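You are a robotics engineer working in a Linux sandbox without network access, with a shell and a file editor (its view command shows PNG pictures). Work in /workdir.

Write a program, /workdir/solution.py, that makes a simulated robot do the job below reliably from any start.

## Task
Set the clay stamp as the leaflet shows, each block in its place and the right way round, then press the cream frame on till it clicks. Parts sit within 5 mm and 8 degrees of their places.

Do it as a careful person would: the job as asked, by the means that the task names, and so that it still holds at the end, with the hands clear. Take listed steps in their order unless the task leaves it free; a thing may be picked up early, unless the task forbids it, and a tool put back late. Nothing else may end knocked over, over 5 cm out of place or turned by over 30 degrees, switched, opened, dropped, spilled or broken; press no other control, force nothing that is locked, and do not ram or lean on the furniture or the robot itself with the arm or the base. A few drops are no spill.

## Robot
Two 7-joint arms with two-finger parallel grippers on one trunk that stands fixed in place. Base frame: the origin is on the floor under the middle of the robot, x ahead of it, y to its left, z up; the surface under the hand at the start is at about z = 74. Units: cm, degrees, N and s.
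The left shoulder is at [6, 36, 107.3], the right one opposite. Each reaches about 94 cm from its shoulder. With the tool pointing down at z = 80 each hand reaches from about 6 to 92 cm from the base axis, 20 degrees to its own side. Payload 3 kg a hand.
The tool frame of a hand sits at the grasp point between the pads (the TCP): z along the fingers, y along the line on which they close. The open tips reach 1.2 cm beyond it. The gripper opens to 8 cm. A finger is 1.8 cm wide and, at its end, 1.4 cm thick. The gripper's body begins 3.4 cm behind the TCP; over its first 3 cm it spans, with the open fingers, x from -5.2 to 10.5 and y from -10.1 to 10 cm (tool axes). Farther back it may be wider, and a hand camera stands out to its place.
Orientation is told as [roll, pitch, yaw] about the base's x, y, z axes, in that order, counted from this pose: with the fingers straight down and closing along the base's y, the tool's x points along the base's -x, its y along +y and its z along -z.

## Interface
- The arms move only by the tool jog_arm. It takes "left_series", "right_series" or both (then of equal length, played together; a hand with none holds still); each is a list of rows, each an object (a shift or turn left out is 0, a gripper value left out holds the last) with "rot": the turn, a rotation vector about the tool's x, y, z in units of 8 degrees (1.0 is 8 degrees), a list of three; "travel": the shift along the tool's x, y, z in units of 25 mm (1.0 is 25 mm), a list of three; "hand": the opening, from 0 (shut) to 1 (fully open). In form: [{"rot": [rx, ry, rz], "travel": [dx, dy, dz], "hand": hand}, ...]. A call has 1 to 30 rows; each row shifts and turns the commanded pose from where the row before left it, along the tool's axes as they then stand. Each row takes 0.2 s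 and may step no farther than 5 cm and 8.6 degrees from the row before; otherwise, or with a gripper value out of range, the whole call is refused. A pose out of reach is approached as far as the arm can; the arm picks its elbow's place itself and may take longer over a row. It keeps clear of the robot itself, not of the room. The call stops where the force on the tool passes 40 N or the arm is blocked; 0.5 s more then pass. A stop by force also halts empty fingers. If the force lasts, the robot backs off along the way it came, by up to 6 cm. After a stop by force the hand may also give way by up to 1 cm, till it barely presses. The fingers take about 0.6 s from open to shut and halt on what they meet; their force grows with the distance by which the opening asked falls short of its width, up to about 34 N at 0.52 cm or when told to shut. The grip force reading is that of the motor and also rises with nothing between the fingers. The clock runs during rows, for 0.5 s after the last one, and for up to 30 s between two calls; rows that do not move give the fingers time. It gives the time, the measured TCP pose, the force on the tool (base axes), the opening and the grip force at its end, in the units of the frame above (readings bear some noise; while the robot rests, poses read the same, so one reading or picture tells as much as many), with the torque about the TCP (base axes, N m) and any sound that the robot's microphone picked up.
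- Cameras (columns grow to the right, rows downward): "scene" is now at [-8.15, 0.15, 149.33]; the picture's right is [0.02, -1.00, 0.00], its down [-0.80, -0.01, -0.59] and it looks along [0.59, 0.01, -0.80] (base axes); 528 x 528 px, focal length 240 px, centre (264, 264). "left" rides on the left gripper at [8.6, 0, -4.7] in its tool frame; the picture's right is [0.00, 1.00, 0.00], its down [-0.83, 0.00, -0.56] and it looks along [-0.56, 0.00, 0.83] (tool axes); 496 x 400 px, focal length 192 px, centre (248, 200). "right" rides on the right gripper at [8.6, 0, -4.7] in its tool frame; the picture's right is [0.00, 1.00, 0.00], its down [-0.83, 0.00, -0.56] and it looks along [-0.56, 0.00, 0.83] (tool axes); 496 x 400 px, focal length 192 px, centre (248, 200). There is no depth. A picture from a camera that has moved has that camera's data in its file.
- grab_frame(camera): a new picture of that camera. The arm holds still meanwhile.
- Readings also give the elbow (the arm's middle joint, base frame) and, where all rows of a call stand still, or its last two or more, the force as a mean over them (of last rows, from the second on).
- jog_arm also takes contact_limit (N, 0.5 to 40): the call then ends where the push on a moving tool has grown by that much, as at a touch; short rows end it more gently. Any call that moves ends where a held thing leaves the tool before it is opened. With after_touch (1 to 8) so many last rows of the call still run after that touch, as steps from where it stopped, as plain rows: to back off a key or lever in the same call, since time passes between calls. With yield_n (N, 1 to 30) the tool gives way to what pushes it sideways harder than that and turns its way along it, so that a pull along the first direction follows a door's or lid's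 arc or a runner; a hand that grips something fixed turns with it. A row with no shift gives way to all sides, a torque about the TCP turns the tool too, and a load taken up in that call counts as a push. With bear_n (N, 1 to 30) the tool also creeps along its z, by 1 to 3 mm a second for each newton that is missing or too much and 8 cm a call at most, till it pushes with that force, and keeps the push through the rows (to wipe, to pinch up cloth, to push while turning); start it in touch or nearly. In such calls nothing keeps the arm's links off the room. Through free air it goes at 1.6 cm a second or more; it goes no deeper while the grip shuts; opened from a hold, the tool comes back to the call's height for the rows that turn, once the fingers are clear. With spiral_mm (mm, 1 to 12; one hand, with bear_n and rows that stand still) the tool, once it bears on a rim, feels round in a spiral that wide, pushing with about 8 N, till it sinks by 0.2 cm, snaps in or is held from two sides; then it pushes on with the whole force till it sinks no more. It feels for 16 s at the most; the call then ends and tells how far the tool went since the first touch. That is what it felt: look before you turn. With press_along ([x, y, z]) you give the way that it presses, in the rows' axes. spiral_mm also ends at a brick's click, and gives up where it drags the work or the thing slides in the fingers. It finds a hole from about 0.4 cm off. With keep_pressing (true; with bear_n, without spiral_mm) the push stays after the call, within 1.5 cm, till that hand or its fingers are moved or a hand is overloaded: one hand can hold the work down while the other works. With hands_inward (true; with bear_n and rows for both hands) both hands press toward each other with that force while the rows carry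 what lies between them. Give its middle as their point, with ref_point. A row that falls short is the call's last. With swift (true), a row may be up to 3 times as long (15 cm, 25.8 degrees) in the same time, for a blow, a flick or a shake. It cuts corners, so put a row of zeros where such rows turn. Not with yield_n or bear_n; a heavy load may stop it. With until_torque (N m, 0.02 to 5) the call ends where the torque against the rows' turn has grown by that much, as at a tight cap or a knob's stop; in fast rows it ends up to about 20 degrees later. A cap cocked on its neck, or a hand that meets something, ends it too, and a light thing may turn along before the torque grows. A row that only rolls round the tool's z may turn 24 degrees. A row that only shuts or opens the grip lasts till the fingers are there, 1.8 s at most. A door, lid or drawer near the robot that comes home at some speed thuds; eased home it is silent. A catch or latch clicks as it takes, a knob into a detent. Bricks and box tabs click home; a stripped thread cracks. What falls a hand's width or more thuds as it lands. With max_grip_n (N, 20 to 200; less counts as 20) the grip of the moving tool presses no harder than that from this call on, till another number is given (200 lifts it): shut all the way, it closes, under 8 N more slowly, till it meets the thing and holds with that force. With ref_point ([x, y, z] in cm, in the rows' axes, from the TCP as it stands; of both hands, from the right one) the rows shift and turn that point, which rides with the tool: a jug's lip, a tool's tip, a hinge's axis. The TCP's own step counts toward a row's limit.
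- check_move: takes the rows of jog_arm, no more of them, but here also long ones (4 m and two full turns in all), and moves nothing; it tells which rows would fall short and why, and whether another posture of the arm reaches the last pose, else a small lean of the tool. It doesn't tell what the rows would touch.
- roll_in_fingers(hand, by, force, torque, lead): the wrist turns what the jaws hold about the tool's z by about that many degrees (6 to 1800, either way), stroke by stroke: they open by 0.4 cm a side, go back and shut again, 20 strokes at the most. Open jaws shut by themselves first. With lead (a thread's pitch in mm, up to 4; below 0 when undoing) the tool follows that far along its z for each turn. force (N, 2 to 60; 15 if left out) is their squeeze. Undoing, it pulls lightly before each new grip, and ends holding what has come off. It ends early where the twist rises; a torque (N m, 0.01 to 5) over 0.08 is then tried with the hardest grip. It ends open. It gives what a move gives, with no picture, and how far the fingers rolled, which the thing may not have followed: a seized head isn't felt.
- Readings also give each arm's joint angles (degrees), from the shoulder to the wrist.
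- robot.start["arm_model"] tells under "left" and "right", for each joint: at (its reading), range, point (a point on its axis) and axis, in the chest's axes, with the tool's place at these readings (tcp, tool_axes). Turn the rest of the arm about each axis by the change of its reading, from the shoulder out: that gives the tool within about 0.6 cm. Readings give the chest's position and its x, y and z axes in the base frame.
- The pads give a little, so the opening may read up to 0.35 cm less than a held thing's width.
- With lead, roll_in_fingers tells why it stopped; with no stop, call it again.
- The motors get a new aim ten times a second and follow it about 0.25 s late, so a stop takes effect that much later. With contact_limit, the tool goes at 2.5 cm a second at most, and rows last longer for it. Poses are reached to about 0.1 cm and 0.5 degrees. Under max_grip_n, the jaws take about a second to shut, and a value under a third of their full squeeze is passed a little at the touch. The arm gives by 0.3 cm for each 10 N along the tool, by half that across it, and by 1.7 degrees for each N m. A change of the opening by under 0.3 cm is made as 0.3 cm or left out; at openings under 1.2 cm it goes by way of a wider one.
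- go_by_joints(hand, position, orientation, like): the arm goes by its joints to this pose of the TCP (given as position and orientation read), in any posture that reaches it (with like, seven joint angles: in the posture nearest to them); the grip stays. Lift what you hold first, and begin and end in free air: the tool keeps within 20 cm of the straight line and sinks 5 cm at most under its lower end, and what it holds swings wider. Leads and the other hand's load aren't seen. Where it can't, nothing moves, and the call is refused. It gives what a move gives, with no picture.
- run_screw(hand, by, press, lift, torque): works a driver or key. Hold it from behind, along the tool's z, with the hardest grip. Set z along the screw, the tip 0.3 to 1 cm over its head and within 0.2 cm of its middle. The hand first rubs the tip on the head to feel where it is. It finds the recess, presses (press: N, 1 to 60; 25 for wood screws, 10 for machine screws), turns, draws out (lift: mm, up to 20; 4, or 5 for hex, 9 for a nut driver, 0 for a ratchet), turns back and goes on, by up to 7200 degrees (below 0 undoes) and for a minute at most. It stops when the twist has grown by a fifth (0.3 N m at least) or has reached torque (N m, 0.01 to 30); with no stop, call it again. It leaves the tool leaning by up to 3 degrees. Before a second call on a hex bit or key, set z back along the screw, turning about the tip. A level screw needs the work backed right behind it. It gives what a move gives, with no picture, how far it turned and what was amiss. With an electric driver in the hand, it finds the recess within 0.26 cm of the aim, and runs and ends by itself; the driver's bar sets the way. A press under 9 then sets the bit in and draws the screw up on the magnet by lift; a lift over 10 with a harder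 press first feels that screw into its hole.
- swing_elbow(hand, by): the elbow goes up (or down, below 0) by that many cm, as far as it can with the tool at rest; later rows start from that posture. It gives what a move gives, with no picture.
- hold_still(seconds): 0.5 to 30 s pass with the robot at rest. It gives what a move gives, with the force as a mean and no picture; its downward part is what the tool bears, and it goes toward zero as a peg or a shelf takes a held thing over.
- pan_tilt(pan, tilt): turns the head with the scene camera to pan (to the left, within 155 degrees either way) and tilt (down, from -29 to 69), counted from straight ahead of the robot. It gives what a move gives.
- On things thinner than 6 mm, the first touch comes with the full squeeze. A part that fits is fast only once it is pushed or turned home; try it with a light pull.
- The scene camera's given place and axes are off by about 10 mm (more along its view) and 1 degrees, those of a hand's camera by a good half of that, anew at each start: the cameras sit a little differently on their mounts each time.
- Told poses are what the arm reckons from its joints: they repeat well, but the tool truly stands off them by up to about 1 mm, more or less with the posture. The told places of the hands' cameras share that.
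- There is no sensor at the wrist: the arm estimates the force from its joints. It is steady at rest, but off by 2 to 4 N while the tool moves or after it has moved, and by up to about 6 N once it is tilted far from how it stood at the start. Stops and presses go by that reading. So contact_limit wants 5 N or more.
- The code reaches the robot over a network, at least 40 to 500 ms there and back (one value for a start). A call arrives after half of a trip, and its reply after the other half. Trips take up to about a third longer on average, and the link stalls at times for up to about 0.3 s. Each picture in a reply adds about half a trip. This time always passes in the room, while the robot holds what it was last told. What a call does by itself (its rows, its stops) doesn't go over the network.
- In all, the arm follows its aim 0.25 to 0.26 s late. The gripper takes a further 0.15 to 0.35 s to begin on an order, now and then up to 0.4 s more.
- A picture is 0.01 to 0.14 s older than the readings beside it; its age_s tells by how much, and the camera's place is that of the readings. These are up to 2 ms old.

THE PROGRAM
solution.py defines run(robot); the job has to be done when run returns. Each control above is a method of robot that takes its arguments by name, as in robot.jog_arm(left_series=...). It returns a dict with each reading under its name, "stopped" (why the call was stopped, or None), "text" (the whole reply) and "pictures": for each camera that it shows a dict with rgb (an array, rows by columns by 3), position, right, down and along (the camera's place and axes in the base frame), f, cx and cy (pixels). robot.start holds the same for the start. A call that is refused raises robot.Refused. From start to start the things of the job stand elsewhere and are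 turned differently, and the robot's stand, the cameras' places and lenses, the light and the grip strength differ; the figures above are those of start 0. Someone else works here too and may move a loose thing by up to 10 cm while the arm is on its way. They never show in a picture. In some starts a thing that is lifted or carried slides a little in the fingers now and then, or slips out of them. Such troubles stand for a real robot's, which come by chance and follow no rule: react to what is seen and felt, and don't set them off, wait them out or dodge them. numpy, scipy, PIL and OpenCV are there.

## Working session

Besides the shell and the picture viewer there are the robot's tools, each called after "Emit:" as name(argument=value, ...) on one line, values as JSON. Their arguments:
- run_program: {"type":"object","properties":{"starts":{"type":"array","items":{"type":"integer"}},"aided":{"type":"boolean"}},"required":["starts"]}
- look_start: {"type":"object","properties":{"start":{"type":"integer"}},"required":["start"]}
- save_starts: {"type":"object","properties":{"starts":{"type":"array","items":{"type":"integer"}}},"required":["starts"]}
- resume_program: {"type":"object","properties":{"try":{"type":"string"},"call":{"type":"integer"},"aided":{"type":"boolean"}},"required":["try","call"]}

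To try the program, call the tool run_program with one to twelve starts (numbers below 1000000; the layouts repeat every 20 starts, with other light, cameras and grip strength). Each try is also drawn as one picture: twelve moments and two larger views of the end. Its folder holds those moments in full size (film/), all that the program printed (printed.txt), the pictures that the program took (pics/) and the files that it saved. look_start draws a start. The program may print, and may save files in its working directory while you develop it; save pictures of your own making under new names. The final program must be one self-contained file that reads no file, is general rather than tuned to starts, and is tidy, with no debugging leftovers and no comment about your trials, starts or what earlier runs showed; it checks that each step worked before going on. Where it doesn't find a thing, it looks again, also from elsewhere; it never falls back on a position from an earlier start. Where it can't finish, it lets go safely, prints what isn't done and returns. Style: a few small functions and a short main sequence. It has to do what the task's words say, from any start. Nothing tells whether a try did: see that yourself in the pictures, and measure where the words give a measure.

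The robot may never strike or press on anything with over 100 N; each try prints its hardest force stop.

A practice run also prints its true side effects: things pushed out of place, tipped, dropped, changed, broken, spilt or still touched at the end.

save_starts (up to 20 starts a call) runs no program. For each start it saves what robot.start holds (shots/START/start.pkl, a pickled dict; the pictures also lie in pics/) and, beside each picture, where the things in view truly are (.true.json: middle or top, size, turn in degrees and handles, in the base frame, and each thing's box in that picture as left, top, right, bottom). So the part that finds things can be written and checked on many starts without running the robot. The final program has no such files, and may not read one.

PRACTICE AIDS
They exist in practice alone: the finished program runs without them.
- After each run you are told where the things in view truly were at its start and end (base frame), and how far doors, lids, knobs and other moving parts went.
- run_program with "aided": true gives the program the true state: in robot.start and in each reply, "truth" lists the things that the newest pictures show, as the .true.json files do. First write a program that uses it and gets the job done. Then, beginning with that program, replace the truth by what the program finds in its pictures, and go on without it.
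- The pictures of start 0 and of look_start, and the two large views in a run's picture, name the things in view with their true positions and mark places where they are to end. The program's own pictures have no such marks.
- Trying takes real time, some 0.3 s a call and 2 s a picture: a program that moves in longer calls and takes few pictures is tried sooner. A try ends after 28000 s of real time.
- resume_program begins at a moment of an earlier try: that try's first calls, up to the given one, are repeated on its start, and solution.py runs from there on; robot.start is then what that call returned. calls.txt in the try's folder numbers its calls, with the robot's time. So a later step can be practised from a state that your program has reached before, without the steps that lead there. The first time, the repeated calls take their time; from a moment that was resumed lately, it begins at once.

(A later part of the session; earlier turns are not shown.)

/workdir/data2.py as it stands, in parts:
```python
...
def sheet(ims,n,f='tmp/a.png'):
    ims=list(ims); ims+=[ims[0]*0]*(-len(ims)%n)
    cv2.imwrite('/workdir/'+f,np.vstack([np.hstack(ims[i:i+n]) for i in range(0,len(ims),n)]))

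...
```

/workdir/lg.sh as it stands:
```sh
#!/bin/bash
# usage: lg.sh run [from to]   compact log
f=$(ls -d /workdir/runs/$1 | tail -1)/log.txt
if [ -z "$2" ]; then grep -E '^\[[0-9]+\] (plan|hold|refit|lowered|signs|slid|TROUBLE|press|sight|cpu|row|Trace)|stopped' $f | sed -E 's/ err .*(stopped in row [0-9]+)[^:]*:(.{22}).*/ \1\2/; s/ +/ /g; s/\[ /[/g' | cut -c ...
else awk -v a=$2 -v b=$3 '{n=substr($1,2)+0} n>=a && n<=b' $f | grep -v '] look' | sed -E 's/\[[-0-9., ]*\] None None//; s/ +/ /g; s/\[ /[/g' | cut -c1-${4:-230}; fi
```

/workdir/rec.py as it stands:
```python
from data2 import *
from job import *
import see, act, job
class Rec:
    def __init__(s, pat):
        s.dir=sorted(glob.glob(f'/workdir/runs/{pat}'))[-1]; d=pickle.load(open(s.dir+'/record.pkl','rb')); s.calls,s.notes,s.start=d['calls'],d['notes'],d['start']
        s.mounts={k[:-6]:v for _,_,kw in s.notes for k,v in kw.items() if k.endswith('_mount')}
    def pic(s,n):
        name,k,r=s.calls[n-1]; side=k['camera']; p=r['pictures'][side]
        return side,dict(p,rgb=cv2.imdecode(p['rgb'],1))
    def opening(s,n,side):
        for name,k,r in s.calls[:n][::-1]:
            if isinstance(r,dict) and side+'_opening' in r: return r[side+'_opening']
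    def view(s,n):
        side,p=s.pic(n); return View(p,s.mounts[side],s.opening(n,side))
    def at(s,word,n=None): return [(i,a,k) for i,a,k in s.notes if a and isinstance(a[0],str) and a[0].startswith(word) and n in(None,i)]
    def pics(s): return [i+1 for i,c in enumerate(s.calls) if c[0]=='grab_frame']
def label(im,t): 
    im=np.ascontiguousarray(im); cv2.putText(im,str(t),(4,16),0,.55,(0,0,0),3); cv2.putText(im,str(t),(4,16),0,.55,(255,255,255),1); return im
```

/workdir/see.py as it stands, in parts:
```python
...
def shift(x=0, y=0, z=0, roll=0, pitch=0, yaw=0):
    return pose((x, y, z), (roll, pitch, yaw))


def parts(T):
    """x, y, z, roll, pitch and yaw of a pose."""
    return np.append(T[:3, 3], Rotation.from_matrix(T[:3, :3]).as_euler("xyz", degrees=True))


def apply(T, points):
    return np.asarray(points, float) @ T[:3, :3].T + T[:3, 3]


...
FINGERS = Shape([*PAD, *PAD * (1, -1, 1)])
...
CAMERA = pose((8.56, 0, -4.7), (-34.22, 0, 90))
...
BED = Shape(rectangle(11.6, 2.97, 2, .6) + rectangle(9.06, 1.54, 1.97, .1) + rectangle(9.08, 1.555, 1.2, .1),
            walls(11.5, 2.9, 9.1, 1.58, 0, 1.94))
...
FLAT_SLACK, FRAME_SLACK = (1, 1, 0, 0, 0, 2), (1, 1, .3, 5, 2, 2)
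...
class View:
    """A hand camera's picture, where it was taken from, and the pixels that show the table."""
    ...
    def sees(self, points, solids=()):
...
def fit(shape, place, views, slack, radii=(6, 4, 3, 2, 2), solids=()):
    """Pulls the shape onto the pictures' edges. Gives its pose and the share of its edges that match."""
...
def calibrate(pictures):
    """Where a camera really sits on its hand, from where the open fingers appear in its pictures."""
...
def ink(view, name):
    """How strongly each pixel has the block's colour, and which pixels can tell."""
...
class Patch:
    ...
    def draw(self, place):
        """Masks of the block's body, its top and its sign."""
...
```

Emit:
run_program(starts=[23,26,29,34])

```text
start 23: the program ran to its end; ended at 611 s after 342 calls; force stops 0; side effects: none; picture: runs/012_start23/film.png
truly, at the start (base frame, cm): steel stamp bed middle [60.7, -5.7, 75.6], turned -161.0 degrees; star block middle [68.3, 15.3, 75.6], turned 33.0 degrees; letter block middle [66.6, -33.7, 75.6], turned -3.0 degrees; letter block middle [60.0, 13.7, 75.6], turned 58.0 degrees; letter block middle [77.8, -32.1, 75.6], turned -90.0 degrees; letter block middle [82.4, 26.9, 75.6], turned 49.0 degrees; letter block middle [71.2, -16.8, 75.6], turned -77.0 degrees; letter block middle [76.5, 11.6, 75.6], turned 95.0 degrees; letter block middle [72.3, -27.3, 75.6], turned 176.0 degrees; letter block middle [66.6, 30.6, 75.6], turned -100.0 degrees; star block middle [53.6, -26.6, 75.6], turned -113.0 degrees; keeper frame middle [77.7, -3.3, 75.8], turned -91.0 degrees; frame rest middle [77.7, -3.3, 74.6], turned -91.0 degrees
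truly, at the end (base frame, cm): steel stamp bed middle [60.6, -5.7, 75.6], turned -161.0 degrees; star block middle [52.9, -8.3, 76.8], turned -161.0 degrees; letter block middle [54.6, -7.7, 76.8], turned -162.0 degrees; letter block middle [56.2, -7.1, 76.8], turned -161.0 degrees; letter block middle [57.9, -6.6, 76.8], turned -161.0 degrees; letter block middle [59.7, -6.0, 76.8], turned -162.0 degrees; letter block middle [61.6, -5.4, 76.8], turned -162.0 degrees; letter block middle [63.3, -4.8, 76.8], turned 18.0 degrees; letter block middle [64.9, -4.3, 76.8], turned -162.0 degrees; letter block middle [66.6, -3.7, 76.8], turned -162.0 degrees; star block middle [68.3, -3.1, 76.8], turned -162.0 degrees; keeper frame middle [60.6, -5.7, 76.7], turned -162.0 degrees
the star has shifted in the fingers
the star block is not where it was
the star block is not where it was
the star block is not where it was
the star block is not where it was
the star block is not where it was
the star block is not where it was

start 26: the program ran to its end; ended at 946 s after 516 calls; force stops 0; side effects: none; picture: runs/012_start26/film.png
truly, at the start (base frame, cm): steel stamp bed middle [50.5, -8.9, 75.6], turned 72.0 degrees; star block middle [72.5, 7.6, 75.6], turned 54.0 degrees; letter block middle [47.5, -41.5, 75.6], turned -54.0 degrees; letter block middle [55.3, 13.0, 75.6], turned 32.0 degrees; letter block middle [68.6, -41.1, 75.6], turned -117.0 degrees; letter block middle [78.2, 11.8, 75.6], turned 122.0 degrees; letter block middle [61.2, -19.3, 75.6], turned -161.0 degrees; letter block middle [68.8, 2.7, 75.6], turned -101.0 degrees; letter block middle [68.3, -34.8, 75.6], turned -149.0 degrees; letter block middle [75.6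, 26.6, 75.6], turned 178.0 degrees; star block middle [59.8, -34.6, 75.6], turned -137.0 degrees; keeper frame middle [74.4, -18.2, 75.8], turned -93.0 degrees; frame rest middle [73.2, -17.1, 74.6], turned -64.0 degrees; stamp leaflet middle [96.3, -15.6, 87.3], turned -87.0 degrees
truly, at the end (base frame, cm): steel stamp bed middle [50.5, -8.9, 75.6], turned 72.0 degrees; star block middle [53.1, -1.2, 76.8], turned 72.0 degrees; letter block middle [52.5, -2.9, 76.8], turned 72.0 degrees; letter block middle [52.0, -4.6, 76.8], turned 72.0 degrees; letter block middle [62.0, -28.1, 75.6], turned -127.0 degrees; letter block middle [78.2, 11.8, 75.6], turned 122.0 degrees; letter block middle [61.2, -19.3, 75.6], turned -161.0 degrees; letter block middle [68.8, 2.7, 75.6], turned -101.0 degrees; letter block middle [68.3, -34.8, 75.6], turned -149.0 degrees; letter block middle [75.6, 26.6, 75.6], turned 178.0 degrees; star block middle [59.8, -34.6, 75.6], turned -137.0 degrees; keeper frame middle [74.4, -18.2, 75.8], turned -93.0 degrees; clay candle seat middle [74.7, 55.2, 76.1], turned -90.0 degrees
found no grip to place the E with
found no grip to place the E with
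found no grip to place the E with
found no grip to place the E with
found no grip to place the E with
found no grip to place the E with
found no grip to place the E with
found no grip to place the E with

start 29: the program ran to its end; ended at 290 s after 165 calls; force stops 0; side effects: none; picture: runs/012_start29/film.png
truly, at the start (base frame, cm): steel stamp bed middle [59.0, 0.8, 75.6], turned 105.0 degrees; star block middle [67.2, 18.6, 75.6], turned -177.0 degrees; letter block middle [47.2, -28.0, 75.6], turned 97.0 degrees; letter block middle [53.2, 25.8, 75.6], turned -37.0 degrees; letter block middle [70.6, -28.1, 75.6], turned -116.0 degrees; letter block middle [55.9, 35.8, 75.6], turned -69.0 degrees; letter block middle [47.9, -5.6, 75.6], turned 42.0 degrees; letter block middle [58.5, 19.4, 75.6], turned -178.0 degrees; letter block middle [67.9, -17.6, 75.6], turned 45.0 degrees; letter block middle [72.5, 42.4, 75.6], turned 17.0 degrees; star block middle [59.8, -22.4, 75.6], turned 162.0 degrees; keeper frame middle [71.9, 0.0, 75.8], turned -92.0 degrees
truly, at the end (base frame, cm): steel stamp bed middle [59.0, 0.8, 75.6], turned 105.0 degrees; star block middle [67.2, 18.6, 75.6], turned -177.0 degrees; letter block middle [47.2, -28.0, 75.6], turned 97.0 degrees; letter block middle [53.2, 25.8, 75.6], turned -37.0 degrees; letter block middle [70.6, -28.1, 75.6], turned -116.0 degrees; letter block middle [55.9, 35.8, 75.6], turned -69.0 degrees; letter block middle [47.9, -5.6, 75.6], turned 42.0 degrees; letter block middle [58.5, 19.4, 75.6], turned -178.0 degrees; letter block middle [67.9, -17.6, 75.6], turned 45.0 degrees; letter block middle [72.5, 42.4, 75.6], turned 17.0 degrees; star block middle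 [59.8, -22.4, 75.6], turned 162.0 degrees; keeper frame middle [71.9, 0.0, 75.8], turned -92.0 degrees
the star block is not where it was
the star block is not where it was
the star block is not where it was
the star block is not where it was
the star block is not where it was
the star block is not where it was
the star block is not where it was
the star block is not where it was

start 34: the program ran to its end; ended at 392 s after 200 calls; force stops 0; side effects: none; picture: runs/012_start34/film.png
truly, at the start (base frame, cm): steel stamp bed middle [50.7, -4.7, 75.6], turned 128.0 degrees; star block middle [56.4, 16.7, 75.6], turned 159.0 degrees; letter block middle [64.5, -42.5, 75.6], turned -129.0 degrees; letter block middle [60.0, 10.7, 75.6], turned -3.0 degrees; letter block middle [61.2, -32.8, 75.6], turned -171.0 degrees; letter block middle [60.5, 23.9, 75.6], turned 68.0 degrees; letter block middle [51.4, -24.0, 75.6], turned 4.0 degrees; letter block middle [46.7, 10.4, 75.6], turned -35.0 degrees; letter block middle [69.4, -24.2, 75.6], turned -157.0 degrees; letter block middle [48.4, 33.5, 75.6], turned 50.0 degrees; star block middle [60.9, -27.6, 75.6], turned -120.0 degrees; keeper frame middle [68.9, -2.9, 75.8], turned -102.0 degrees; frame rest middle [68.9, -2.9, 74.6], turned -102.0 degrees; stamp leaflet middle [88.0, -9.8, 87.3], turned -92.0 degrees
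truly, at the end (base frame, cm): steel stamp bed middle [50.7, -4.7, 75.6], turned 128.0 degrees; star block middle [53.9, 15.9, 75.6], turned 159.0 degrees; letter block middle [64.5, -42.5, 75.6], turned -129.0 degrees; letter block middle [60.0, 10.7, 75.6], turned -3.0 degrees; letter block middle [61.2, -32.8, 75.6], turned -171.0 degrees; letter block middle [60.5, 23.9, 75.6], turned 68.0 degrees; letter block middle [51.4, -24.0, 75.6], turned 4.0 degrees; letter block middle [46.7, 10.4, 75.6], turned -35.0 degrees; letter block middle [69.4, -24.2, 75.6], turned -157.0 degrees; letter block middle [48.4, 33.5, 75.6], turned 50.0 degrees; star block middle [60.9, -27.6, 75.6], turned -120.0 degrees; keeper frame middle [68.9, -2.9, 75.8], turned -102.0 degrees; small clay petal middle [62.8, 62.8, 77.5], turned -90.0 degrees; clay candle seat middle [69.7, 60.2, 76.1], turned -90.0 degrees
the star did not go in
the star block is not where it was
the star block is not where it was
no hand can take the star
no hand can take the star
the star block is not where it was
the star block is not where it was
no hand can take the star
```

```bash
cd /workdir; echo "--- 26"; ./lg.sh 012_start26 | sed -n 1,60p | cut -c1-130; grep -E 'locate star|blocks' runs/012_start26/log.txt | sed 's/np.float64//g; s/array//g' | cut -c1-250 | head -6
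```

```text
--- 26
[16] refit bed [-0. 0.02 0. 0. 0. 0.18] 0.66
[16] plan star left [-0.2 0. 2.3 0. 0. 180. ] direct
[19] sight star [72.44 7.52 55.09] from [72.49 7.88 57.58] 0.71
[19] plan star left [-0.2 0. 2.3 0. 0. 180. ] direct
[25] hold star [-0.05 0. -0.02 0. 1.17 -0. ] 1
[25] refit bed [-0.12 -0.04 0. 0. 0. -0.27] 0.58
[27] lowered [0.17 -0.02 0.26 -0.1 -0.03 0.12]
[28] move left [53.08 -1.06 77.66 0. 1.17 -108.32] stopped in row 8 the force on the tool
[28] slid 9 [0.21 -0.01 0.44 -0.1 -0.03 0.02]
[30] plan C right [-0.2 0. 2.3 0. 0. 0. ] direct
[33] sight C [47.44 -41.49 -54.71] from [47.48 -41.54 125.09] 0.92
[33] plan C right [-0.2 0. 2.3 0. 0. 0. ] direct
[35] sight C [47.48 -41.53 -53.21] from [47.44 -41.49 -54.71] 0.81
[35] plan C right [-0.2 0. 2.3 0. 0. 0. ] direct
[41] hold C [0.01 0. 0.04 0. -0.25 0. ] 1
[41] refit bed [0.01 -0.02 0. 0. 0. -0.23] 0.67
[43] lowered [-0.05 0.04 -0.04 0. 0.25 0.35]
[44] move right [52.56 -2.75 77.61 -0. 0.25 71.45] stopped in row 9 the force on the tool
[44] slid 8 [0.05 0.03 0.18 0. 0.25 0.35]
[46] plan R right [-0.2 0. 2.3 0. 0. 0. ] direct
[48] sight R [55.29 12.94 31.78] from [55.21 13.23 26.48] 0.90
[48] plan R right [-0.2 0. 2.3 0. 0. 0. ] direct
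[54] hold R [-0. 0. 0.14 -0. 0.03 0. ] 1
[54] refit bed [0.13 -0. 0. 0. 0. -0.01] 0.67
[56] lowered [0.05 -0.02 0.01 0.4 -0.07 0.46]
[57] move right [52.04 -4.32 77.51 -0. -0.03 71.44] stopped in row 7 the force on the tool
[57] slid 7 [-0.07 -0.01 0.13 0.4 0.03 0.46]
[59] plan E right [-0.2 0. 2.3 0. 0. 180. ] [62. -28. 74. 0. 0. -125.76]
[61] sight E [68.63 -40.96 -117.61] from [68.81 -41.31 -125.76] 0.74
[61] plan E right [-0.2 0. 2.3 0. 0. 180. ] [62. -28. 74. 0. 0. -117.61]
[69] plan E right [-0.2 0. 2.3 0. 0. 180. ] [62. -28. 74. 0. 0. -117.61]
[71] sight E [62.01 -28.06 -117.7 ] from [62. -28. -117.61] 0.74
[71] plan E right [-0.2 0. 2.3 0. 0. 180. ] [62. -28. 74. 0. 0. -117.7]
[79] plan E right [-0.2 0. 2.3 0. 0. 180. ] [62. -28. 74. 0. 0. -117.7]
[81] sight E [62. -28.01 -117.17] from [62. -28. -117.7] 0.74
[81] plan E right [-0.2 0. 2.3 0. 0. 180. ] [62. -28. 74. 0. 0. -117.17]
[89] plan E right [-0.2 0. 2.3 0. 0. 180. ] [62. -28. 74. 0. 0. -117.17]
[91] sight E [62.03 -27.93 -117.24] from [62. -28. -117.17] 0.74
[91] plan E right [-0.2 0. 2.3 0. 0. 180. ] [62. -28. 74. 0. 0. -117.24]
[99] TROUBLE found no grip to place the E with
[117] refit bed [-0.06 0.02 0. 0. 0. 0.6 ] 0.66
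[117] row star 0.47 0.49 0.55 0.50 False
[117] row R 0.86 0.55 -0.10 -0.10 True
[117] row C 0.86 0.53 -0.10 -0.05 True
[117] row star 0.90 0.90 -0.05 -0.05 True
[117] plan E right [0. 0. 2.3 0. 0. -90. ] [62. -28. 74. 0. 0. -136.94]
[119] sight E [61.97 -28.03 -118.17] from [62.02 -27.42 -136.94] 0.75
[119] plan E right [0. 0. 2.3 0. 0. -90. ] [62. -28. 74. 0. 0. -118.17]
[127] plan E right [0. 0. 2.3 0. 0. -90. ] [62. -28. 74. 0. 0. -118.17]
[129] sight E [61.95 -27.96 -119.71] from [62. -28. -118.17] 0.76
[129] plan E right [0. 0. 2.3 0. 0. -90. ] [62. -28. 74. 0. 0. -119.71]
[137] plan E right [0. 0. 2.3 0. 0. -90. ] [62. -28. 74. 0. 0. -119.71]
[139] sight E [62.08 -28.03 -120.66] from [62. -28. -119.71] 0.77
[139] plan E right [0. 0. 2.3 0. 0. -90. ] [62. -28. 74. 0. 0. -120.66]
[147] plan E right [0. 0. 2.3 0. 0. -90. ] [62. -28. 74. 0. 0. -120.66]
[149] sight E [62.04 -28. -121.06] from [62. -28. -120.66] 0.75
[149] plan E right [0. 0. 2.3 0. 0. -90. ] [62. -28. 74. 0. 0. -121.06]
[157] TROUBLE found no grip to place the E with
[176] refit bed [0.05 0.02 0. 0. 0. 0.42] 0.70
[176] row star 0.50 0.52 0.15 0.55 False
[16] locate star ((1.54), ([ 60., -35.])) ((2.31), ([72.,  8.])) ((0.45), ([ 96., -53.])) ((0.37), ([75., -7.])) ((0.15), ([24., 21.]))
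[16] blocks star [72.49  7.88 57.58] star [ 59.82 -34.58  42.01] C [ 47.48 -41.54 125.09] R [55.21 13.23 26.48] E [  68.81  -41.31 -125.76] A [ 78.3   11.99 125.56] O [75.59 26.87 -4.93] V [  68.32  -34.76 -151.1 ] I [68.82  2.87 77.59] T [  61.14  -
[117] locate star ((1.49), ([ 60., -35.])) ((0.33), ([75., -7.]))
[117] blocks E [  62.02  -27.42 -136.94] A [ 78.41  12.14 128.98] star [ 59.81 -34.56  41.53] O [75.6  26.93 -4.44] V [  68.32  -34.77 -149.7 ] I [68.82  2.89 78.06] T [  61.15  -19.3  -162.13]
[176] locate star ((1.47), ([ 60., -35.])) ((0.42), ([97., 51.])) ((0.2), ([ 96., -50.])) ((0.17), ([76., -7.]))
[176] blocks E [  62.14  -27.33 -141.05] A [ 78.33  12.04 126.5 ] star [ 59.81 -34.55  41.87] O [75.58 26.91 -5.73] V [  68.33  -34.75 -149.76] I [68.84  2.92 78.09] T [  61.15  -19.29 -162.31]
```

```bash
cd /workdir && echo "--- 29"; ./lg.sh 012_start29 | head -16; echo "--- 34"; ./lg.sh 012_start34 | head -32;  grep -E 'locate star|blocks|bed \[' runs/012_start34/log.txt | sed 's/np.float64//g; s/array//g' | cut -c1-200 | head -12
```

```text
--- 29
[17] refit bed [-0.12 0.19 0. 0. 0. -0.08] 0.68
[17] plan star left [-0.2 0. 2.3 0. 0. 180. ] direct
[20] sight star [58.91 11.46 15.6 ] from [67.25 18.61 -3.99] 0.15
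[20] TROUBLE the star block is not where it was
[37] refit bed [-0.1 0.19 0. 0. 0. 0.14] 0.71
[37] plan star left [-0.2 0. 2.3 0. 0. 180. ] direct
[40] sight star [59.17 10.44 15.74] from [67.26 18.65 -2.09] 0.14
[40] TROUBLE the star block is not where it was
[58] refit bed [-0.12 0.19 0. 0. 0. 0.19] 0.70
[58] row star 0.45 0.43 0.15 -0.45 False
[58] row star 0.50 0.48 -0.70 -0.55 False
[58] plan star left [-0.2 0. 2.3 0. 0. 180. ] direct
[61] sight star [58.94 11.47 15.61] from [67.23 18.65 -3.32] 0.16
[61] TROUBLE the star block is not where it was
[78] refit bed [-0.1 0.16 0. 0. 0. -0.22] 0.68
[78] plan star left [-0.2 0. 2.3 0. 0. 180. ] direct
--- 34
[16] refit bed [-0.35 0.42 0. 0. 0. -0.21] 0.53
[16] plan star left [-0.2 0. 2.3 0. 0. 180. ] direct
[19] sight star [56.59 16.67 159.03] from [56.5 16.72 159.39] 0.79
[19] plan star left [-0.2 0. 2.3 0. 0. 180. ] direct
[25] hold star [0.01 0. 0.08 -0. -0.16 -0. ] 1
[25] refit bed [0.38 0.06 0. 0. 0. 0.02] 0.34
[27] move left [45.76 0.76 77.57 0. -0.16 -51.66] stopped in row 11 the force on the tool
[27] lowered [-0.03 0.13 1. 0.1 0.04 -0.04]
[31] hold star [-0.01 0. -0.19 0. 0.14 0. ] 1
[31] refit bed [-0.15 0. 0. 0. 0. -0.07] 0.34
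[33] move left [45.86 0.65 77.75 0. -0.01 -51.73] stopped in row 13 the force on the tool
[33] lowered [-0.01 0.13 0.83 0.1 0.19 0.03]
[37] hold star [0.01 0. 0. -0. -0.13 -0. ] 1
[37] refit bed [0.12 -0.03 0. 0. 0. 0.11] 0.36
[39] move left [45.79 0.76 77.75 0. -0.14 -51.62] stopped in row 12 the force on the tool
[39] lowered [0.01 0.08 0.83 -0.5 -0.04 -0.08]
[41] TROUBLE the star did not go in
[44] move left [54.19 15.93 76.45 0. -0.14 -20.97] stopped in row 19 the force on the tool
[61] refit bed [-0.3 0.37 0. 0. 0. -0.1 ] 0.53
[61] row star 0.51 0.53 0.60 -0.60 False
[61] plan star right [-0.2 0. 2.3 0. 0. 0. ] direct
[63] sight star [46.35 4.84 44.34] from [54.03 15.99 158.27] 0.20
[63] sight star [69.01 7.44 164.59] from [54.03 15.99 158.27] 0.44
[63] sight star [66.53 -3.55 164.73] from [54.03 15.99 158.27] 0.31
[63] sight star [74.67 -17.07 153.98] from [54.03 15.99 158.27] 0.01
[63] sight star [60.31 -26.28 56.15] from [54.03 15.99 158.27] 0.89
[63] plan star right [-0.56 0. 2.6 0. -30. 180. ] [62. -20. 74. 0. 0. -123.85]
[65] sight star [61.15 -27.21 162.41] from [60.31 -26.28 56.15] 0.22
[65] sight star [65.67 -13.88 39.05] from [60.31 -26.28 56.15] 0.35
[65] sight star [54.08 14.48 169.37] from [60.31 -26.28 56.15] 0.74
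[65] plan star left [-0.2 0. 2.3 0. 0. 180. ] direct
[69] sight star [46.33 4.67 39.62] from [54.08 14.48 169.37] 0.16
[16] refit bed [-0.35  0.42  0.    0.    0.   -0.21] 0.53
[16] bed [ 50.66  -5.33  74.     0.     0.   128.32] frame [68.87 -2.97 75.33 -0.92 -0.6  77.87]
[16] locate star ((1.36), ([ 61., -28.])) ((2.4), ([57., 17.])) ((0.31), ([ 90., -47.])) ((0.4), ([93., 55.])) ((0.34), ([94., 53.])) ((0.14), ([49.,  2.])) ((0.11), ([93., 33.])) ((0.0), ([47.,  4.])
[16] blocks star [ 56.5   16.72 159.39] star [ 60.81 -27.58  59.05] C [  64.2   -42.09 -132.1 ] R [60.08 10.66 -3.06] E [ 61.13 -32.68  14.24] A [60.58 23.9  67.22] O [48.54 33.52 50.73] V [  69.48  -
[25] refit bed [0.38 0.06 0.   0.   0.   0.02] 0.34
[31] refit bed [-0.15  0.    0.    0.    0.   -0.07] 0.34
[37] refit bed [ 0.12 -0.03  0.    0.    0.    0.11] 0.36
[61] refit bed [-0.3   0.37  0.    0.    0.   -0.1 ] 0.53
[61] bed [ 50.67  -5.24  74.     0.     0.   128.22] frame [68.93 -3.02 75.23 -0.46 -0.22 77.55]
[61] locate star ((2.77), ([54., 16.])) ((1.81), ([ 61., -28.])) ((0.27), ([93., 32.])) ((0.21), ([94., 55.])) ((0.2), ([92., 56.])) ((0.09), ([95., 31.])) ((0.04), ([48.,  3.]))
[61] blocks star [ 54.03  15.99 158.27] star [ 60.98 -28.05  55.01] C [  64.22  -42.16 -132.71] R [60.16 10.72 -2.69] E [ 61.13 -32.74  14.73] A [60.59 23.9  67.22] O [48.49 33.61 49.36] V [  69.49  -
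[86] refit bed [-0.36  0.4   0.    0.    0.   -0.09] 0.53
```

```bash
cd /workdir && grep -E 'mount' runs/012_start{23,26,29,34}/log.txt; grep -n -E 'TROUBLE' runs/012_start26/log.txt | head -3; python -c "
from rec import *
ims=[]
r=Rec('012_start29'); v=r.view(20); ims.append(label(draw(v,k=1),'29:20'))
i,val=ink(v,'star'); ims.append(cv2.cvtColor((np.clip(i/2,0,1)*val*255).astype(np.uint8)[::-1,::-1],cv2.COLOR_GRAY2BGR))
r=Rec('012_start34'); v=r.view(63); ims.append(label(draw(v,k=1),'34:63'))
i,val=ink(v,'star'); ims.append(cv2.cvtColor((np.clip(i/2,0,1)*val*255).astype(np.uint8)[::-1,::-1],cv2.COLOR_GRAY2BGR))
B=shift(50.7,-4.7,74,yaw=128.2)
ims.append(label(draw(r.view(16),[(BED,B)],k=1),'34:16')); ims.append(label(draw(r.view(25),[(BED,B)],k=1),'34:25'))
sheet(ims,2)
"
```

```text
runs/012_start23/log.txt:[7] mount [-0.38  0.33 -0.97  0.07 -0.39 -0.56] 0.89
runs/012_start23/log.txt:[14] mount [ 0.13  0.52 -0.27 -0.02 -0.34 -0.69] 0.94
runs/012_start26/log.txt:[7] mount [-0.39  0.23 -1.52 -0.07  0.01  0.04] 0.74
runs/012_start26/log.txt:[14] mount [-0.3   0.53 -0.27 -0.35  0.04 -0.04] 0.82
runs/012_start29/log.txt:[8] mount [0.46 0.12 0.32 0.08 0.18 0.31] 0.85
runs/012_start29/log.txt:[15] mount [ 0.52  0.71 -0.07 -0.25  0.04  0.05] 0.89
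runs/012_start34/log.txt:[7] mount [ 0.1  -0.62 -0.45  0.2   0.22  0.55] 0.87
runs/012_start34/log.txt:[14] mount [-0.22 -0.84 -1.48 -0.07 -0.    0.38] 0.89
144:[99] TROUBLE found no grip to place the E with
224:[157] TROUBLE found no grip to place the E with
307:[218] TROUBLE found no grip to place the E with
```

View /workdir/tmp/a.png

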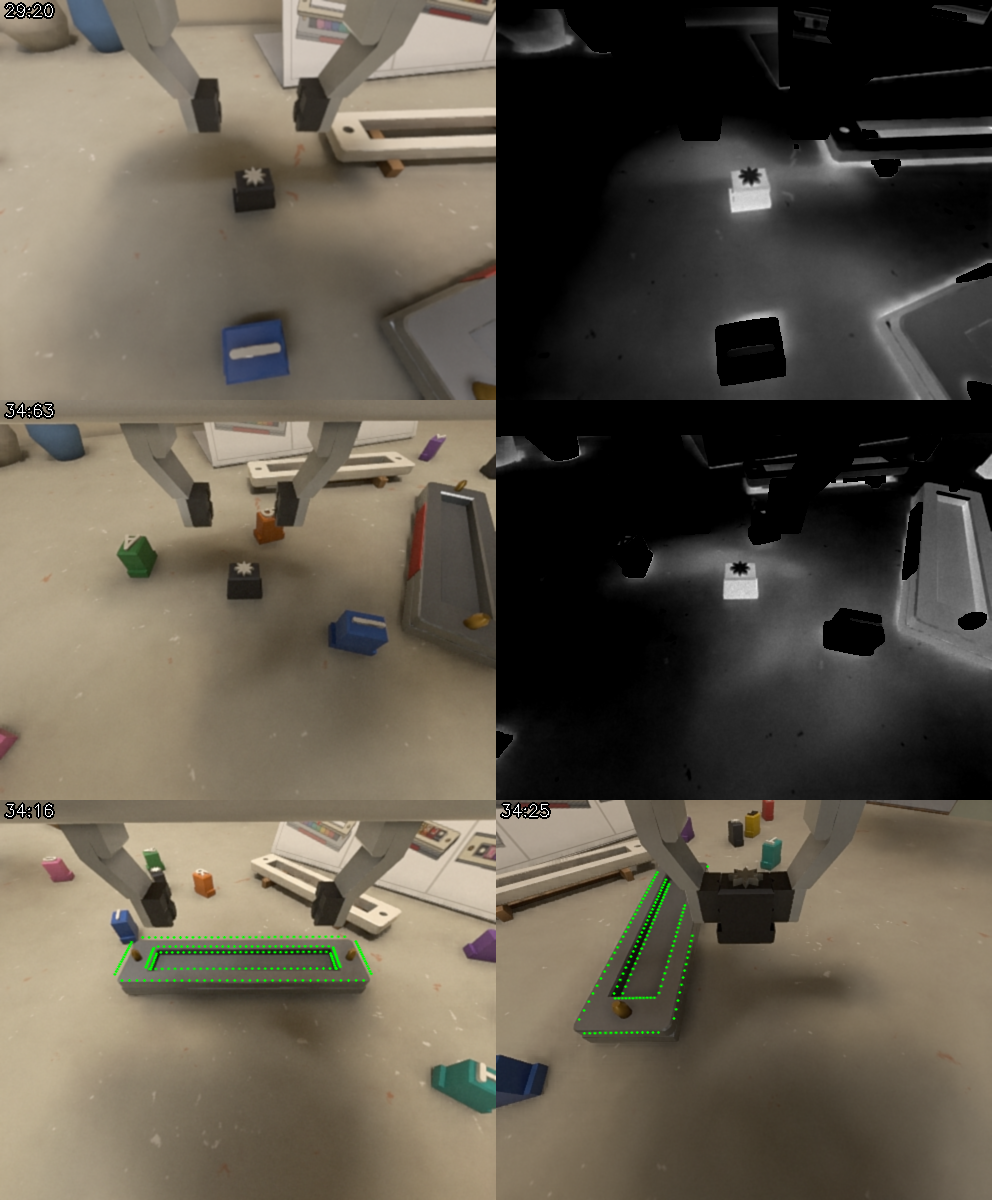

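```bash
cd /workdir && python -c "
from rec import *
r=Rec('012_start34')
B=shift(50.7,-4.7,74,yaw=128.2)
ims=[]
for n in (16,):
    v=r.view(n); Q,m=fit(BED,B,[v],FLAT_SLACK); print(parts(inv(B)@Q),m)
    ims+= [draw(v,[],k=4,crop=(B[:3,3]+(0,0,1.5),(1200,330))),draw(v,[(BED,Q)],k=4,crop=(B[:3,3]+(0,0,1.5),(1200,330)))]
v=r.view(25); Q,m=fit(BED,B,[v],FLAT_SLACK); print(parts(inv(B)@Q),m)
ims.append(np.hstack([draw(v,it,k=3,crop=(apply(B,(5,0,1.5)),(600,640))) for it in ([],[(BED,Q)])]))
sheet(ims,1)
"; ./lg.sh 012_start34 25 41 200
```

```text
[0.29 0.42 0.   0.   0.   0.12] 0.5366103535192448
[-0.09 -0.13  0.    0.    0.    0.19] 0.767911376663686
[25] hold star [0.01 0. 0.08 -0. -0.16 -0. ] 1
[25] refit bed [0.38 0.06 0. 0. 0. 0.02] 0.34
[26] move left [45.76 0.76 81.27 0. -0.16 -51.66] err [0.07 -0.06 0.05 0.1 -0.04 0.04] F [-1.6, -1.5, 0.8] 2.33 
[27] move left [45.76 0.76 77.57 0. -0.16 -51.66] err [-0.03 -0.13 -1. 0.1 -0.04 0.04] F [-0.2, -1.3, 1.7] 2.33 [29.2, 28.1, 11.0, 129.7, -12.9, 23.1, -0.9] stopped in row 11 (left hand): the force on
[27] lowered [-0.03 0.13 1. 0.1 0.04 -0.04]
[29] move left [45.79 0.7 82.07 -0.07 -0.14 -51.71] err [0.14 -0.03 0.05 0.03 -0.06 -0.01] F [-0.3, -1.5, -0.1] 2.33 
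[30] move left [40.27 -3.58 81.77 0. -0.16 -51.66] err [0.07 -0.05 0.01 0. -0.04 0.04] F [0.2, -0.7, 1.5] 2.33 
[31] hold star [-0.01 0. -0.19 0. 0.14 0. ] 1
[31] refit bed [-0.15 0. 0. 0. 0. -0.07] 0.34
[32] move left [45.86 0.65 81.45 0. -0.01 -51.73] err [0.01 -0.05 0.08 0.1 -0.19 -0.03] F [-0.3, -2.9, 1.5] 2.33 
[33] move left [45.86 0.65 77.75 0. -0.01 -51.73] err [-0. -0.13 -0.83 0.1 -0.19 -0.03] F [1.1, -1.5, 1.6] 2.33 [29.0, 28.2, 11.2, 129.4, -13.1, 23.2, -0.8] stopped in row 13 (left hand): the force on
[33] lowered [-0.01 0.13 0.83 0.1 0.19 0.03]
[35] move left [45.82 0.6 82.25 -0.09 -0.13 -51.68] err [0.09 -0.09 0.02 0.01 -0.07 0.02] F [0.1, -2.1, 0.9] 2.33 
[36] move left [40.36 -3.68 81.95 0. -0.01 -51.73] err [0.11 0. 0.07 -0. -0.19 -0.03] F [-0.5, -1.0, 1.4] 2.33 
[37] hold star [0.01 0. 0. -0. -0.13 -0. ] 1
[37] refit bed [0.12 -0.03 0. 0. 0. 0.11] 0.36
[38] move left [45.79 0.76 81.45 0. -0.14 -51.62] err [0.08 -0.08 0.03 -0.5 0.04 0.08] F [-0.7, -0.8, 2.3] 2.33 
[39] move left [45.79 0.76 77.75 0. -0.14 -51.62] err [0.01 -0.1 -0.83 -0.5 0.04 0.08] F [-0.1, 0.0, 3.1] 2.33 [29.3, 28.1, 10.8, 129.6, -14.2, 23.1, 0.2] stopped in row 12 (left hand): the force on t
[39] lowered [0.01 0.08 0.83 -0.5 -0.04 -0.08]
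[41] move left [45.8 0.74 82.25 0.51 -0.09 -51.72] err [0.07 -0.05 0.04 0.01 -0.01 -0.02] F [0.9, -1.9, 2.0] 2.33 
[41] TROUBLE the star did not go in
```

View /workdir/tmp/a.png

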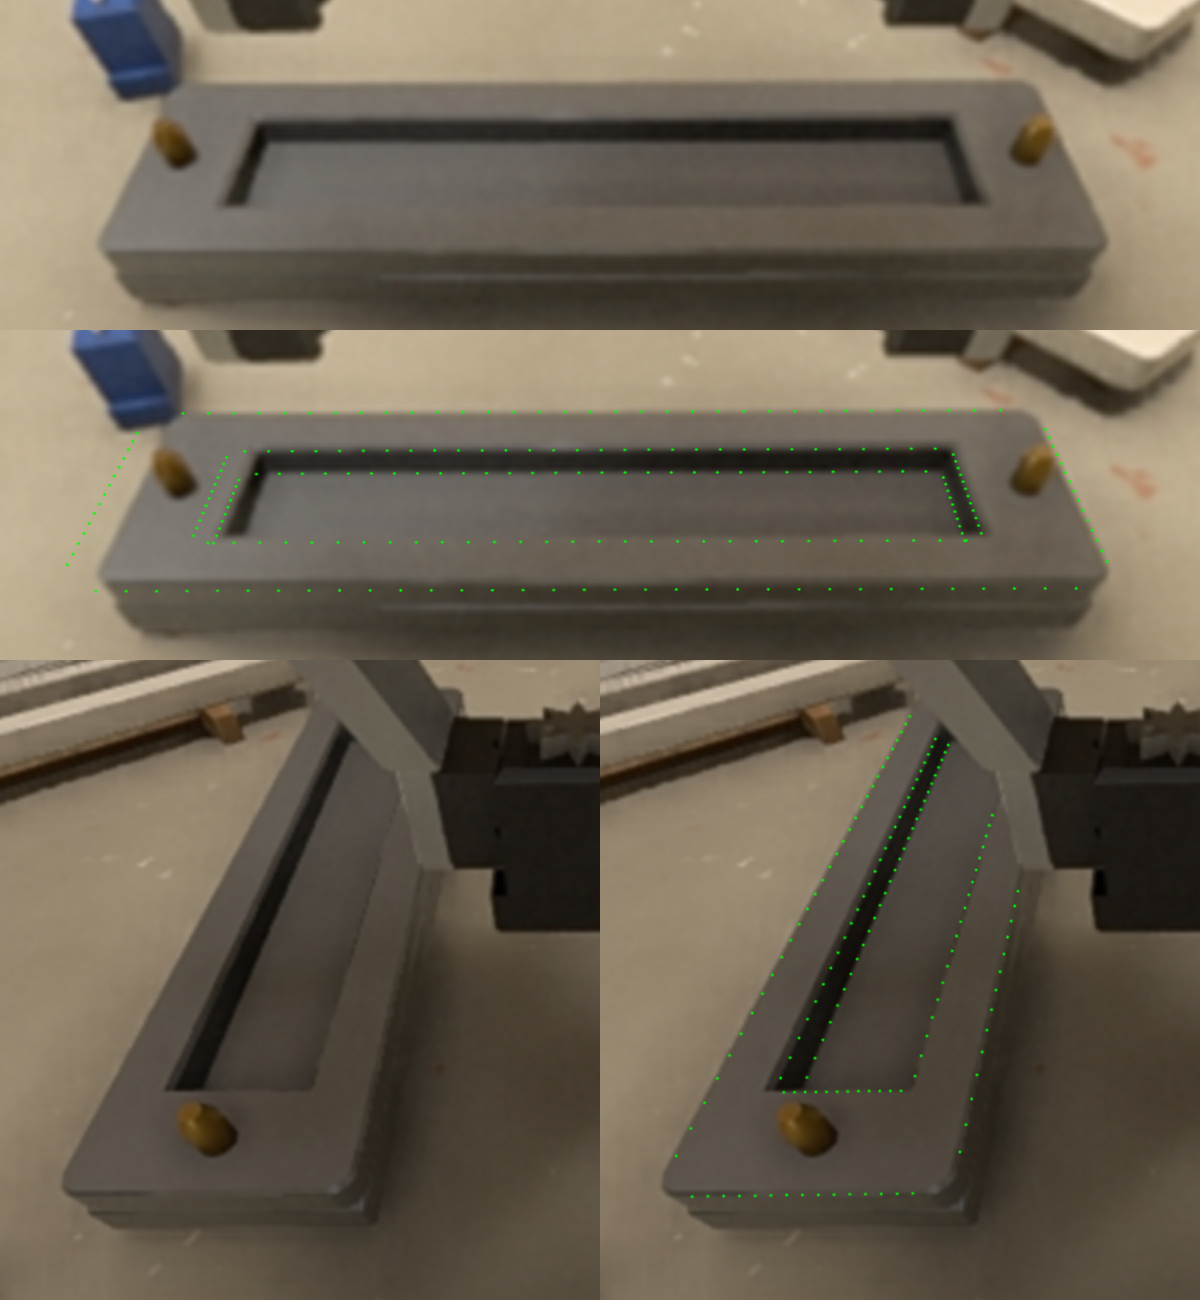

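```bash
cd /workdir && cat > w1.py <<'E'
from rec import *
T={23:(60.7,-5.7,-161),26:(50.5,-8.9,72),29:(59,.8,105),34:(50.7,-4.7,128)}
for s,(x,y,a) in T.items():
    r=Rec(f'012_start{s}'); B=shift(x,y,74,yaw=a)
    for n in r.pics()[:9]:
        side,p=r.pic(n); v=r.view(n)
        if v.sees(apply(B,BED.points)).mean()<.6: continue
        best=max((fit(BED,B@shift(dx,dy,dz),[v],(1,1,1,0,0,2),(4,3,2,2)) for dx in(-.4,0,.4) for dy in (-.4,0,.4) for dz in (-.6,0,.6)),key=lambda t:t[1])
        d=best[0][:3,3]-B[:3,3]
        print(s,n,side,'f %.1f'%p['f'],p['cx'],p['cy'],'dist %.1f'%norm(v.camera[:3,3]-B[:3,3]),'err bed',parts(inv(B)@best[0])[[0,1,2,5]],'cam',v.camera[:3,:3].T@d,'%.2f'%best[1])
E
python w1.py
```

```text
23 3 left f 191.7 248.0 200.0 dist 47.3 err bed [-0.03  0.24 -0.56 -0.1 ] cam [-0.21 -0.    0.57] 0.85
23 5 left f 191.7 248.0 200.0 dist 44.8 err bed [-0.06  0.26 -0.41 -0.11] cam [-0.23 -0.03  0.44] 0.78
23 7 left f 191.7 248.0 200.0 dist 36.8 err bed [-0.14  0.17 -0.12  0.02] cam [-0.12  0.04  0.22] 0.84
23 10 right f 191.7 248.0 200.0 dist 43.3 err bed [-0.15 -0.04 -0.12 -0.24] cam [0.09 0.11 0.14] 0.77
23 12 right f 191.7 248.0 200.0 dist 36.8 err bed [-0.15 -0.05  0.01 -0.36] cam [0.09 0.12 0.05] 0.85
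23 14 right f 191.7 248.0 200.0 dist 31.9 err bed [ 0.19 -0.09  0.36 -0.36] cam [ 0.02  0.09 -0.4 ] 0.79
23 16 right f 191.7 248.0 200.0 dist 19.5 err bed [ 0.06 -0.08  0.08 -0.55] cam [ 0.06  0.12 -0.02] 0.80
26 3 left f 191.7 248.0 200.0 dist 47.0 err bed [-0.04 -0.18 -0.63 -0.21] cam [-0.09  0.03  0.65] 0.66
26 5 left f 191.7 248.0 200.0 dist 47.7 err bed [ 0.31 -0.1   0.36 -0.02] cam [ 0.26  0.32 -0.26] 0.64
26 10 right f 191.7 248.0 200.0 dist 39.9 err bed [ 0.05  0.19  0.1  -0.29] cam [ 0.11 -0.14 -0.13] 0.68
26 12 right f 191.7 248.0 200.0 dist 36.9 err bed [-0.17 -0.06  0.33 -0.25] cam [-0.18  0.14 -0.3 ] 0.80
26 14 right f 191.7 248.0 200.0 dist 28.7 err bed [-0.02 -0.01 -0.03 -0.43] cam [-0.02 -0.02  0.02] 0.73
26 16 right f 191.7 248.0 200.0 dist 19.5 err bed [ 0.03  0.11 -0.05 -0.09] cam [-0.03  0.06  0.1 ] 0.68
29 4 left f 191.7 248.0 200.0 dist 42.8 err bed [ 0.09 -0.27 -0.09 -0.72] cam [0.16 0.22 0.13] 0.63
29 6 left f 191.7 248.0 200.0 dist 40.6 err bed [ 0.1  -0.15 -0.13 -0.28] cam [0.14 0.06 0.17] 0.69
29 8 left f 191.7 248.0 200.0 dist 32.6 err bed [ 0.02 -0.2  -0.04  0.01] cam [0.07 0.1  0.17] 0.69
29 11 right f 191.7 248.0 200.0 dist 44.9 err bed [ 0.06 -0.05 -0.21 -0.76] cam [ 0.07 -0.    0.21] 0.80
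29 13 right f 191.7 248.0 200.0 dist 39.4 err bed [ 0.14 -0.04 -0.17 -0.97] cam [ 0.15 -0.07  0.16] 0.79
29 15 right f 191.7 248.0 200.0 dist 32.5 err bed [ 0.12 -0.08 -0.26 -0.86] cam [ 0.13 -0.15  0.23] 0.79
29 17 right f 191.7 248.0 200.0 dist 19.3 err bed [-0.02  0.11 -0.13 -0.8 ] cam [-0.02 -0.17  0.04] 0.80
34 3 left f 191.7 248.0 200.0 dist 44.2 err bed [-0.12 -0.02  0.07  0.56] cam [-0.08  0.11 -0.05] 0.81
34 5 left f 191.7 248.0 200.0 dist 44.6 err bed [-0.16  0.14 -0.1   0.45] cam [-0.21 -0.05  0.09] 0.84
34 7 left f 191.7 248.0 200.0 dist 33.6 err bed [ 0.77 -0.36  0.77  0.31] cam [ 0.83  0.41 -0.66] 0.91
34 10 right f 191.7 248.0 200.0 dist 42.1 err bed [ 0.22  0.04 -0.66  0.36] cam [ 0.15 -0.29  0.62] 0.72
34 12 right f 191.7 248.0 200.0 dist 38.2 err bed [ 0.06 -0.05 -0.58  0.4 ] cam [ 0.08 -0.24  0.53] 0.80
34 14 right f 191.7 248.0 200.0 dist 29.1 err bed [-0.08 -0.12 -0.33  0.35] cam [ 0.01 -0.12  0.34] 0.78
34 16 right f 191.7 248.0 200.0 dist 20.5 err bed [-0.04 -0.15 -0.49  0.25] cam [-0.04 -0.15  0.49] 0.81
34 25 left f 191.7 248.0 200.0 dist 21.9 err bed [0.03 0.04 0.2  0.23] cam [-0.04  0.09 -0.18] 0.86
```

```bash
cd /workdir && cat > w2.py <<'E'
from rec import *
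ims=[]
for s,ns in ((34,(10,12,14)),(34,(3,5,7))):
    r=Rec(f'012_start{s}'); pics=[r.pic(n)[1] for n in ns]
    view = View(dict(pics[0], rgb=np.mean([p["rgb"] for p in pics], axis=0)), CAMERA, None); view.camera=CAMERA
    M,share=calibrate(pics); F=CAMERA@inv(M); print(parts(inv(CAMERA)@M),share)
    for dz in np.arange(-.9,.91,.3):
        F2,sh=fit(FINGERS,CAMERA@inv(M@shift(z=dz)),[view],(1,1,1,.8,.8,.8),(3,2,2)); print('  ',round(dz,1),parts(inv(CAMERA)@inv(F2)@CAMERA),round(sh,2))
    ims.append(np.hstack([draw(view,[(FINGERS,F)],k=5,crop=(apply(F,(0,y,-.5)),(600,480))) for y in (4.9,-4.9)]))
sheet(ims,1)
E
python w2.py
```

```text
[-0.22 -0.84 -1.48 -0.07 -0.    0.38] 0.8943114384089637
   -0.9 [-0.25 -0.89 -2.42 -0.04 -0.03  0.31] 0.27
   -0.6 [-0.2  -0.87 -2.08 -0.06  0.1   0.64] 0.3
   -0.3 [-0.19 -0.85 -1.47 -0.13 -0.12  0.45] 0.89
   -0.0 [-0.19 -0.86 -1.47 -0.13 -0.12  0.45] 0.9
   0.3 [-0.19 -0.86 -1.47 -0.15 -0.12  0.43] 0.89
   0.6 [-0.24 -0.82 -0.93 -0.15 -0.07  0.18] 0.26
   0.9 [-0.21 -0.79 -0.64 -0.05 -0.04  0.33] 0.2
[ 0.1  -0.62 -0.45  0.2   0.22  0.55] 0.8659240668459183
   -0.9 [ 0.12 -0.68 -1.36  0.16  0.27  0.65] 0.24
   -0.6 [ 0.12 -0.67 -1.06  0.16  0.31  0.69] 0.25
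   -0.3 [ 0.12 -0.61 -0.46  0.32  0.14  0.61] 0.87
   -0.0 [ 0.12 -0.61 -0.46  0.32  0.15  0.61] 0.87
   0.3 [ 0.08 -0.61 -0.37  0.54  0.32  0.41] 0.5
   0.6 [ 0.1  -0.6   0.16  0.17  0.19  0.53] 0.24
   0.9 [ 0.15 -0.58  0.37  0.27  0.54  1.08] 0.21
```

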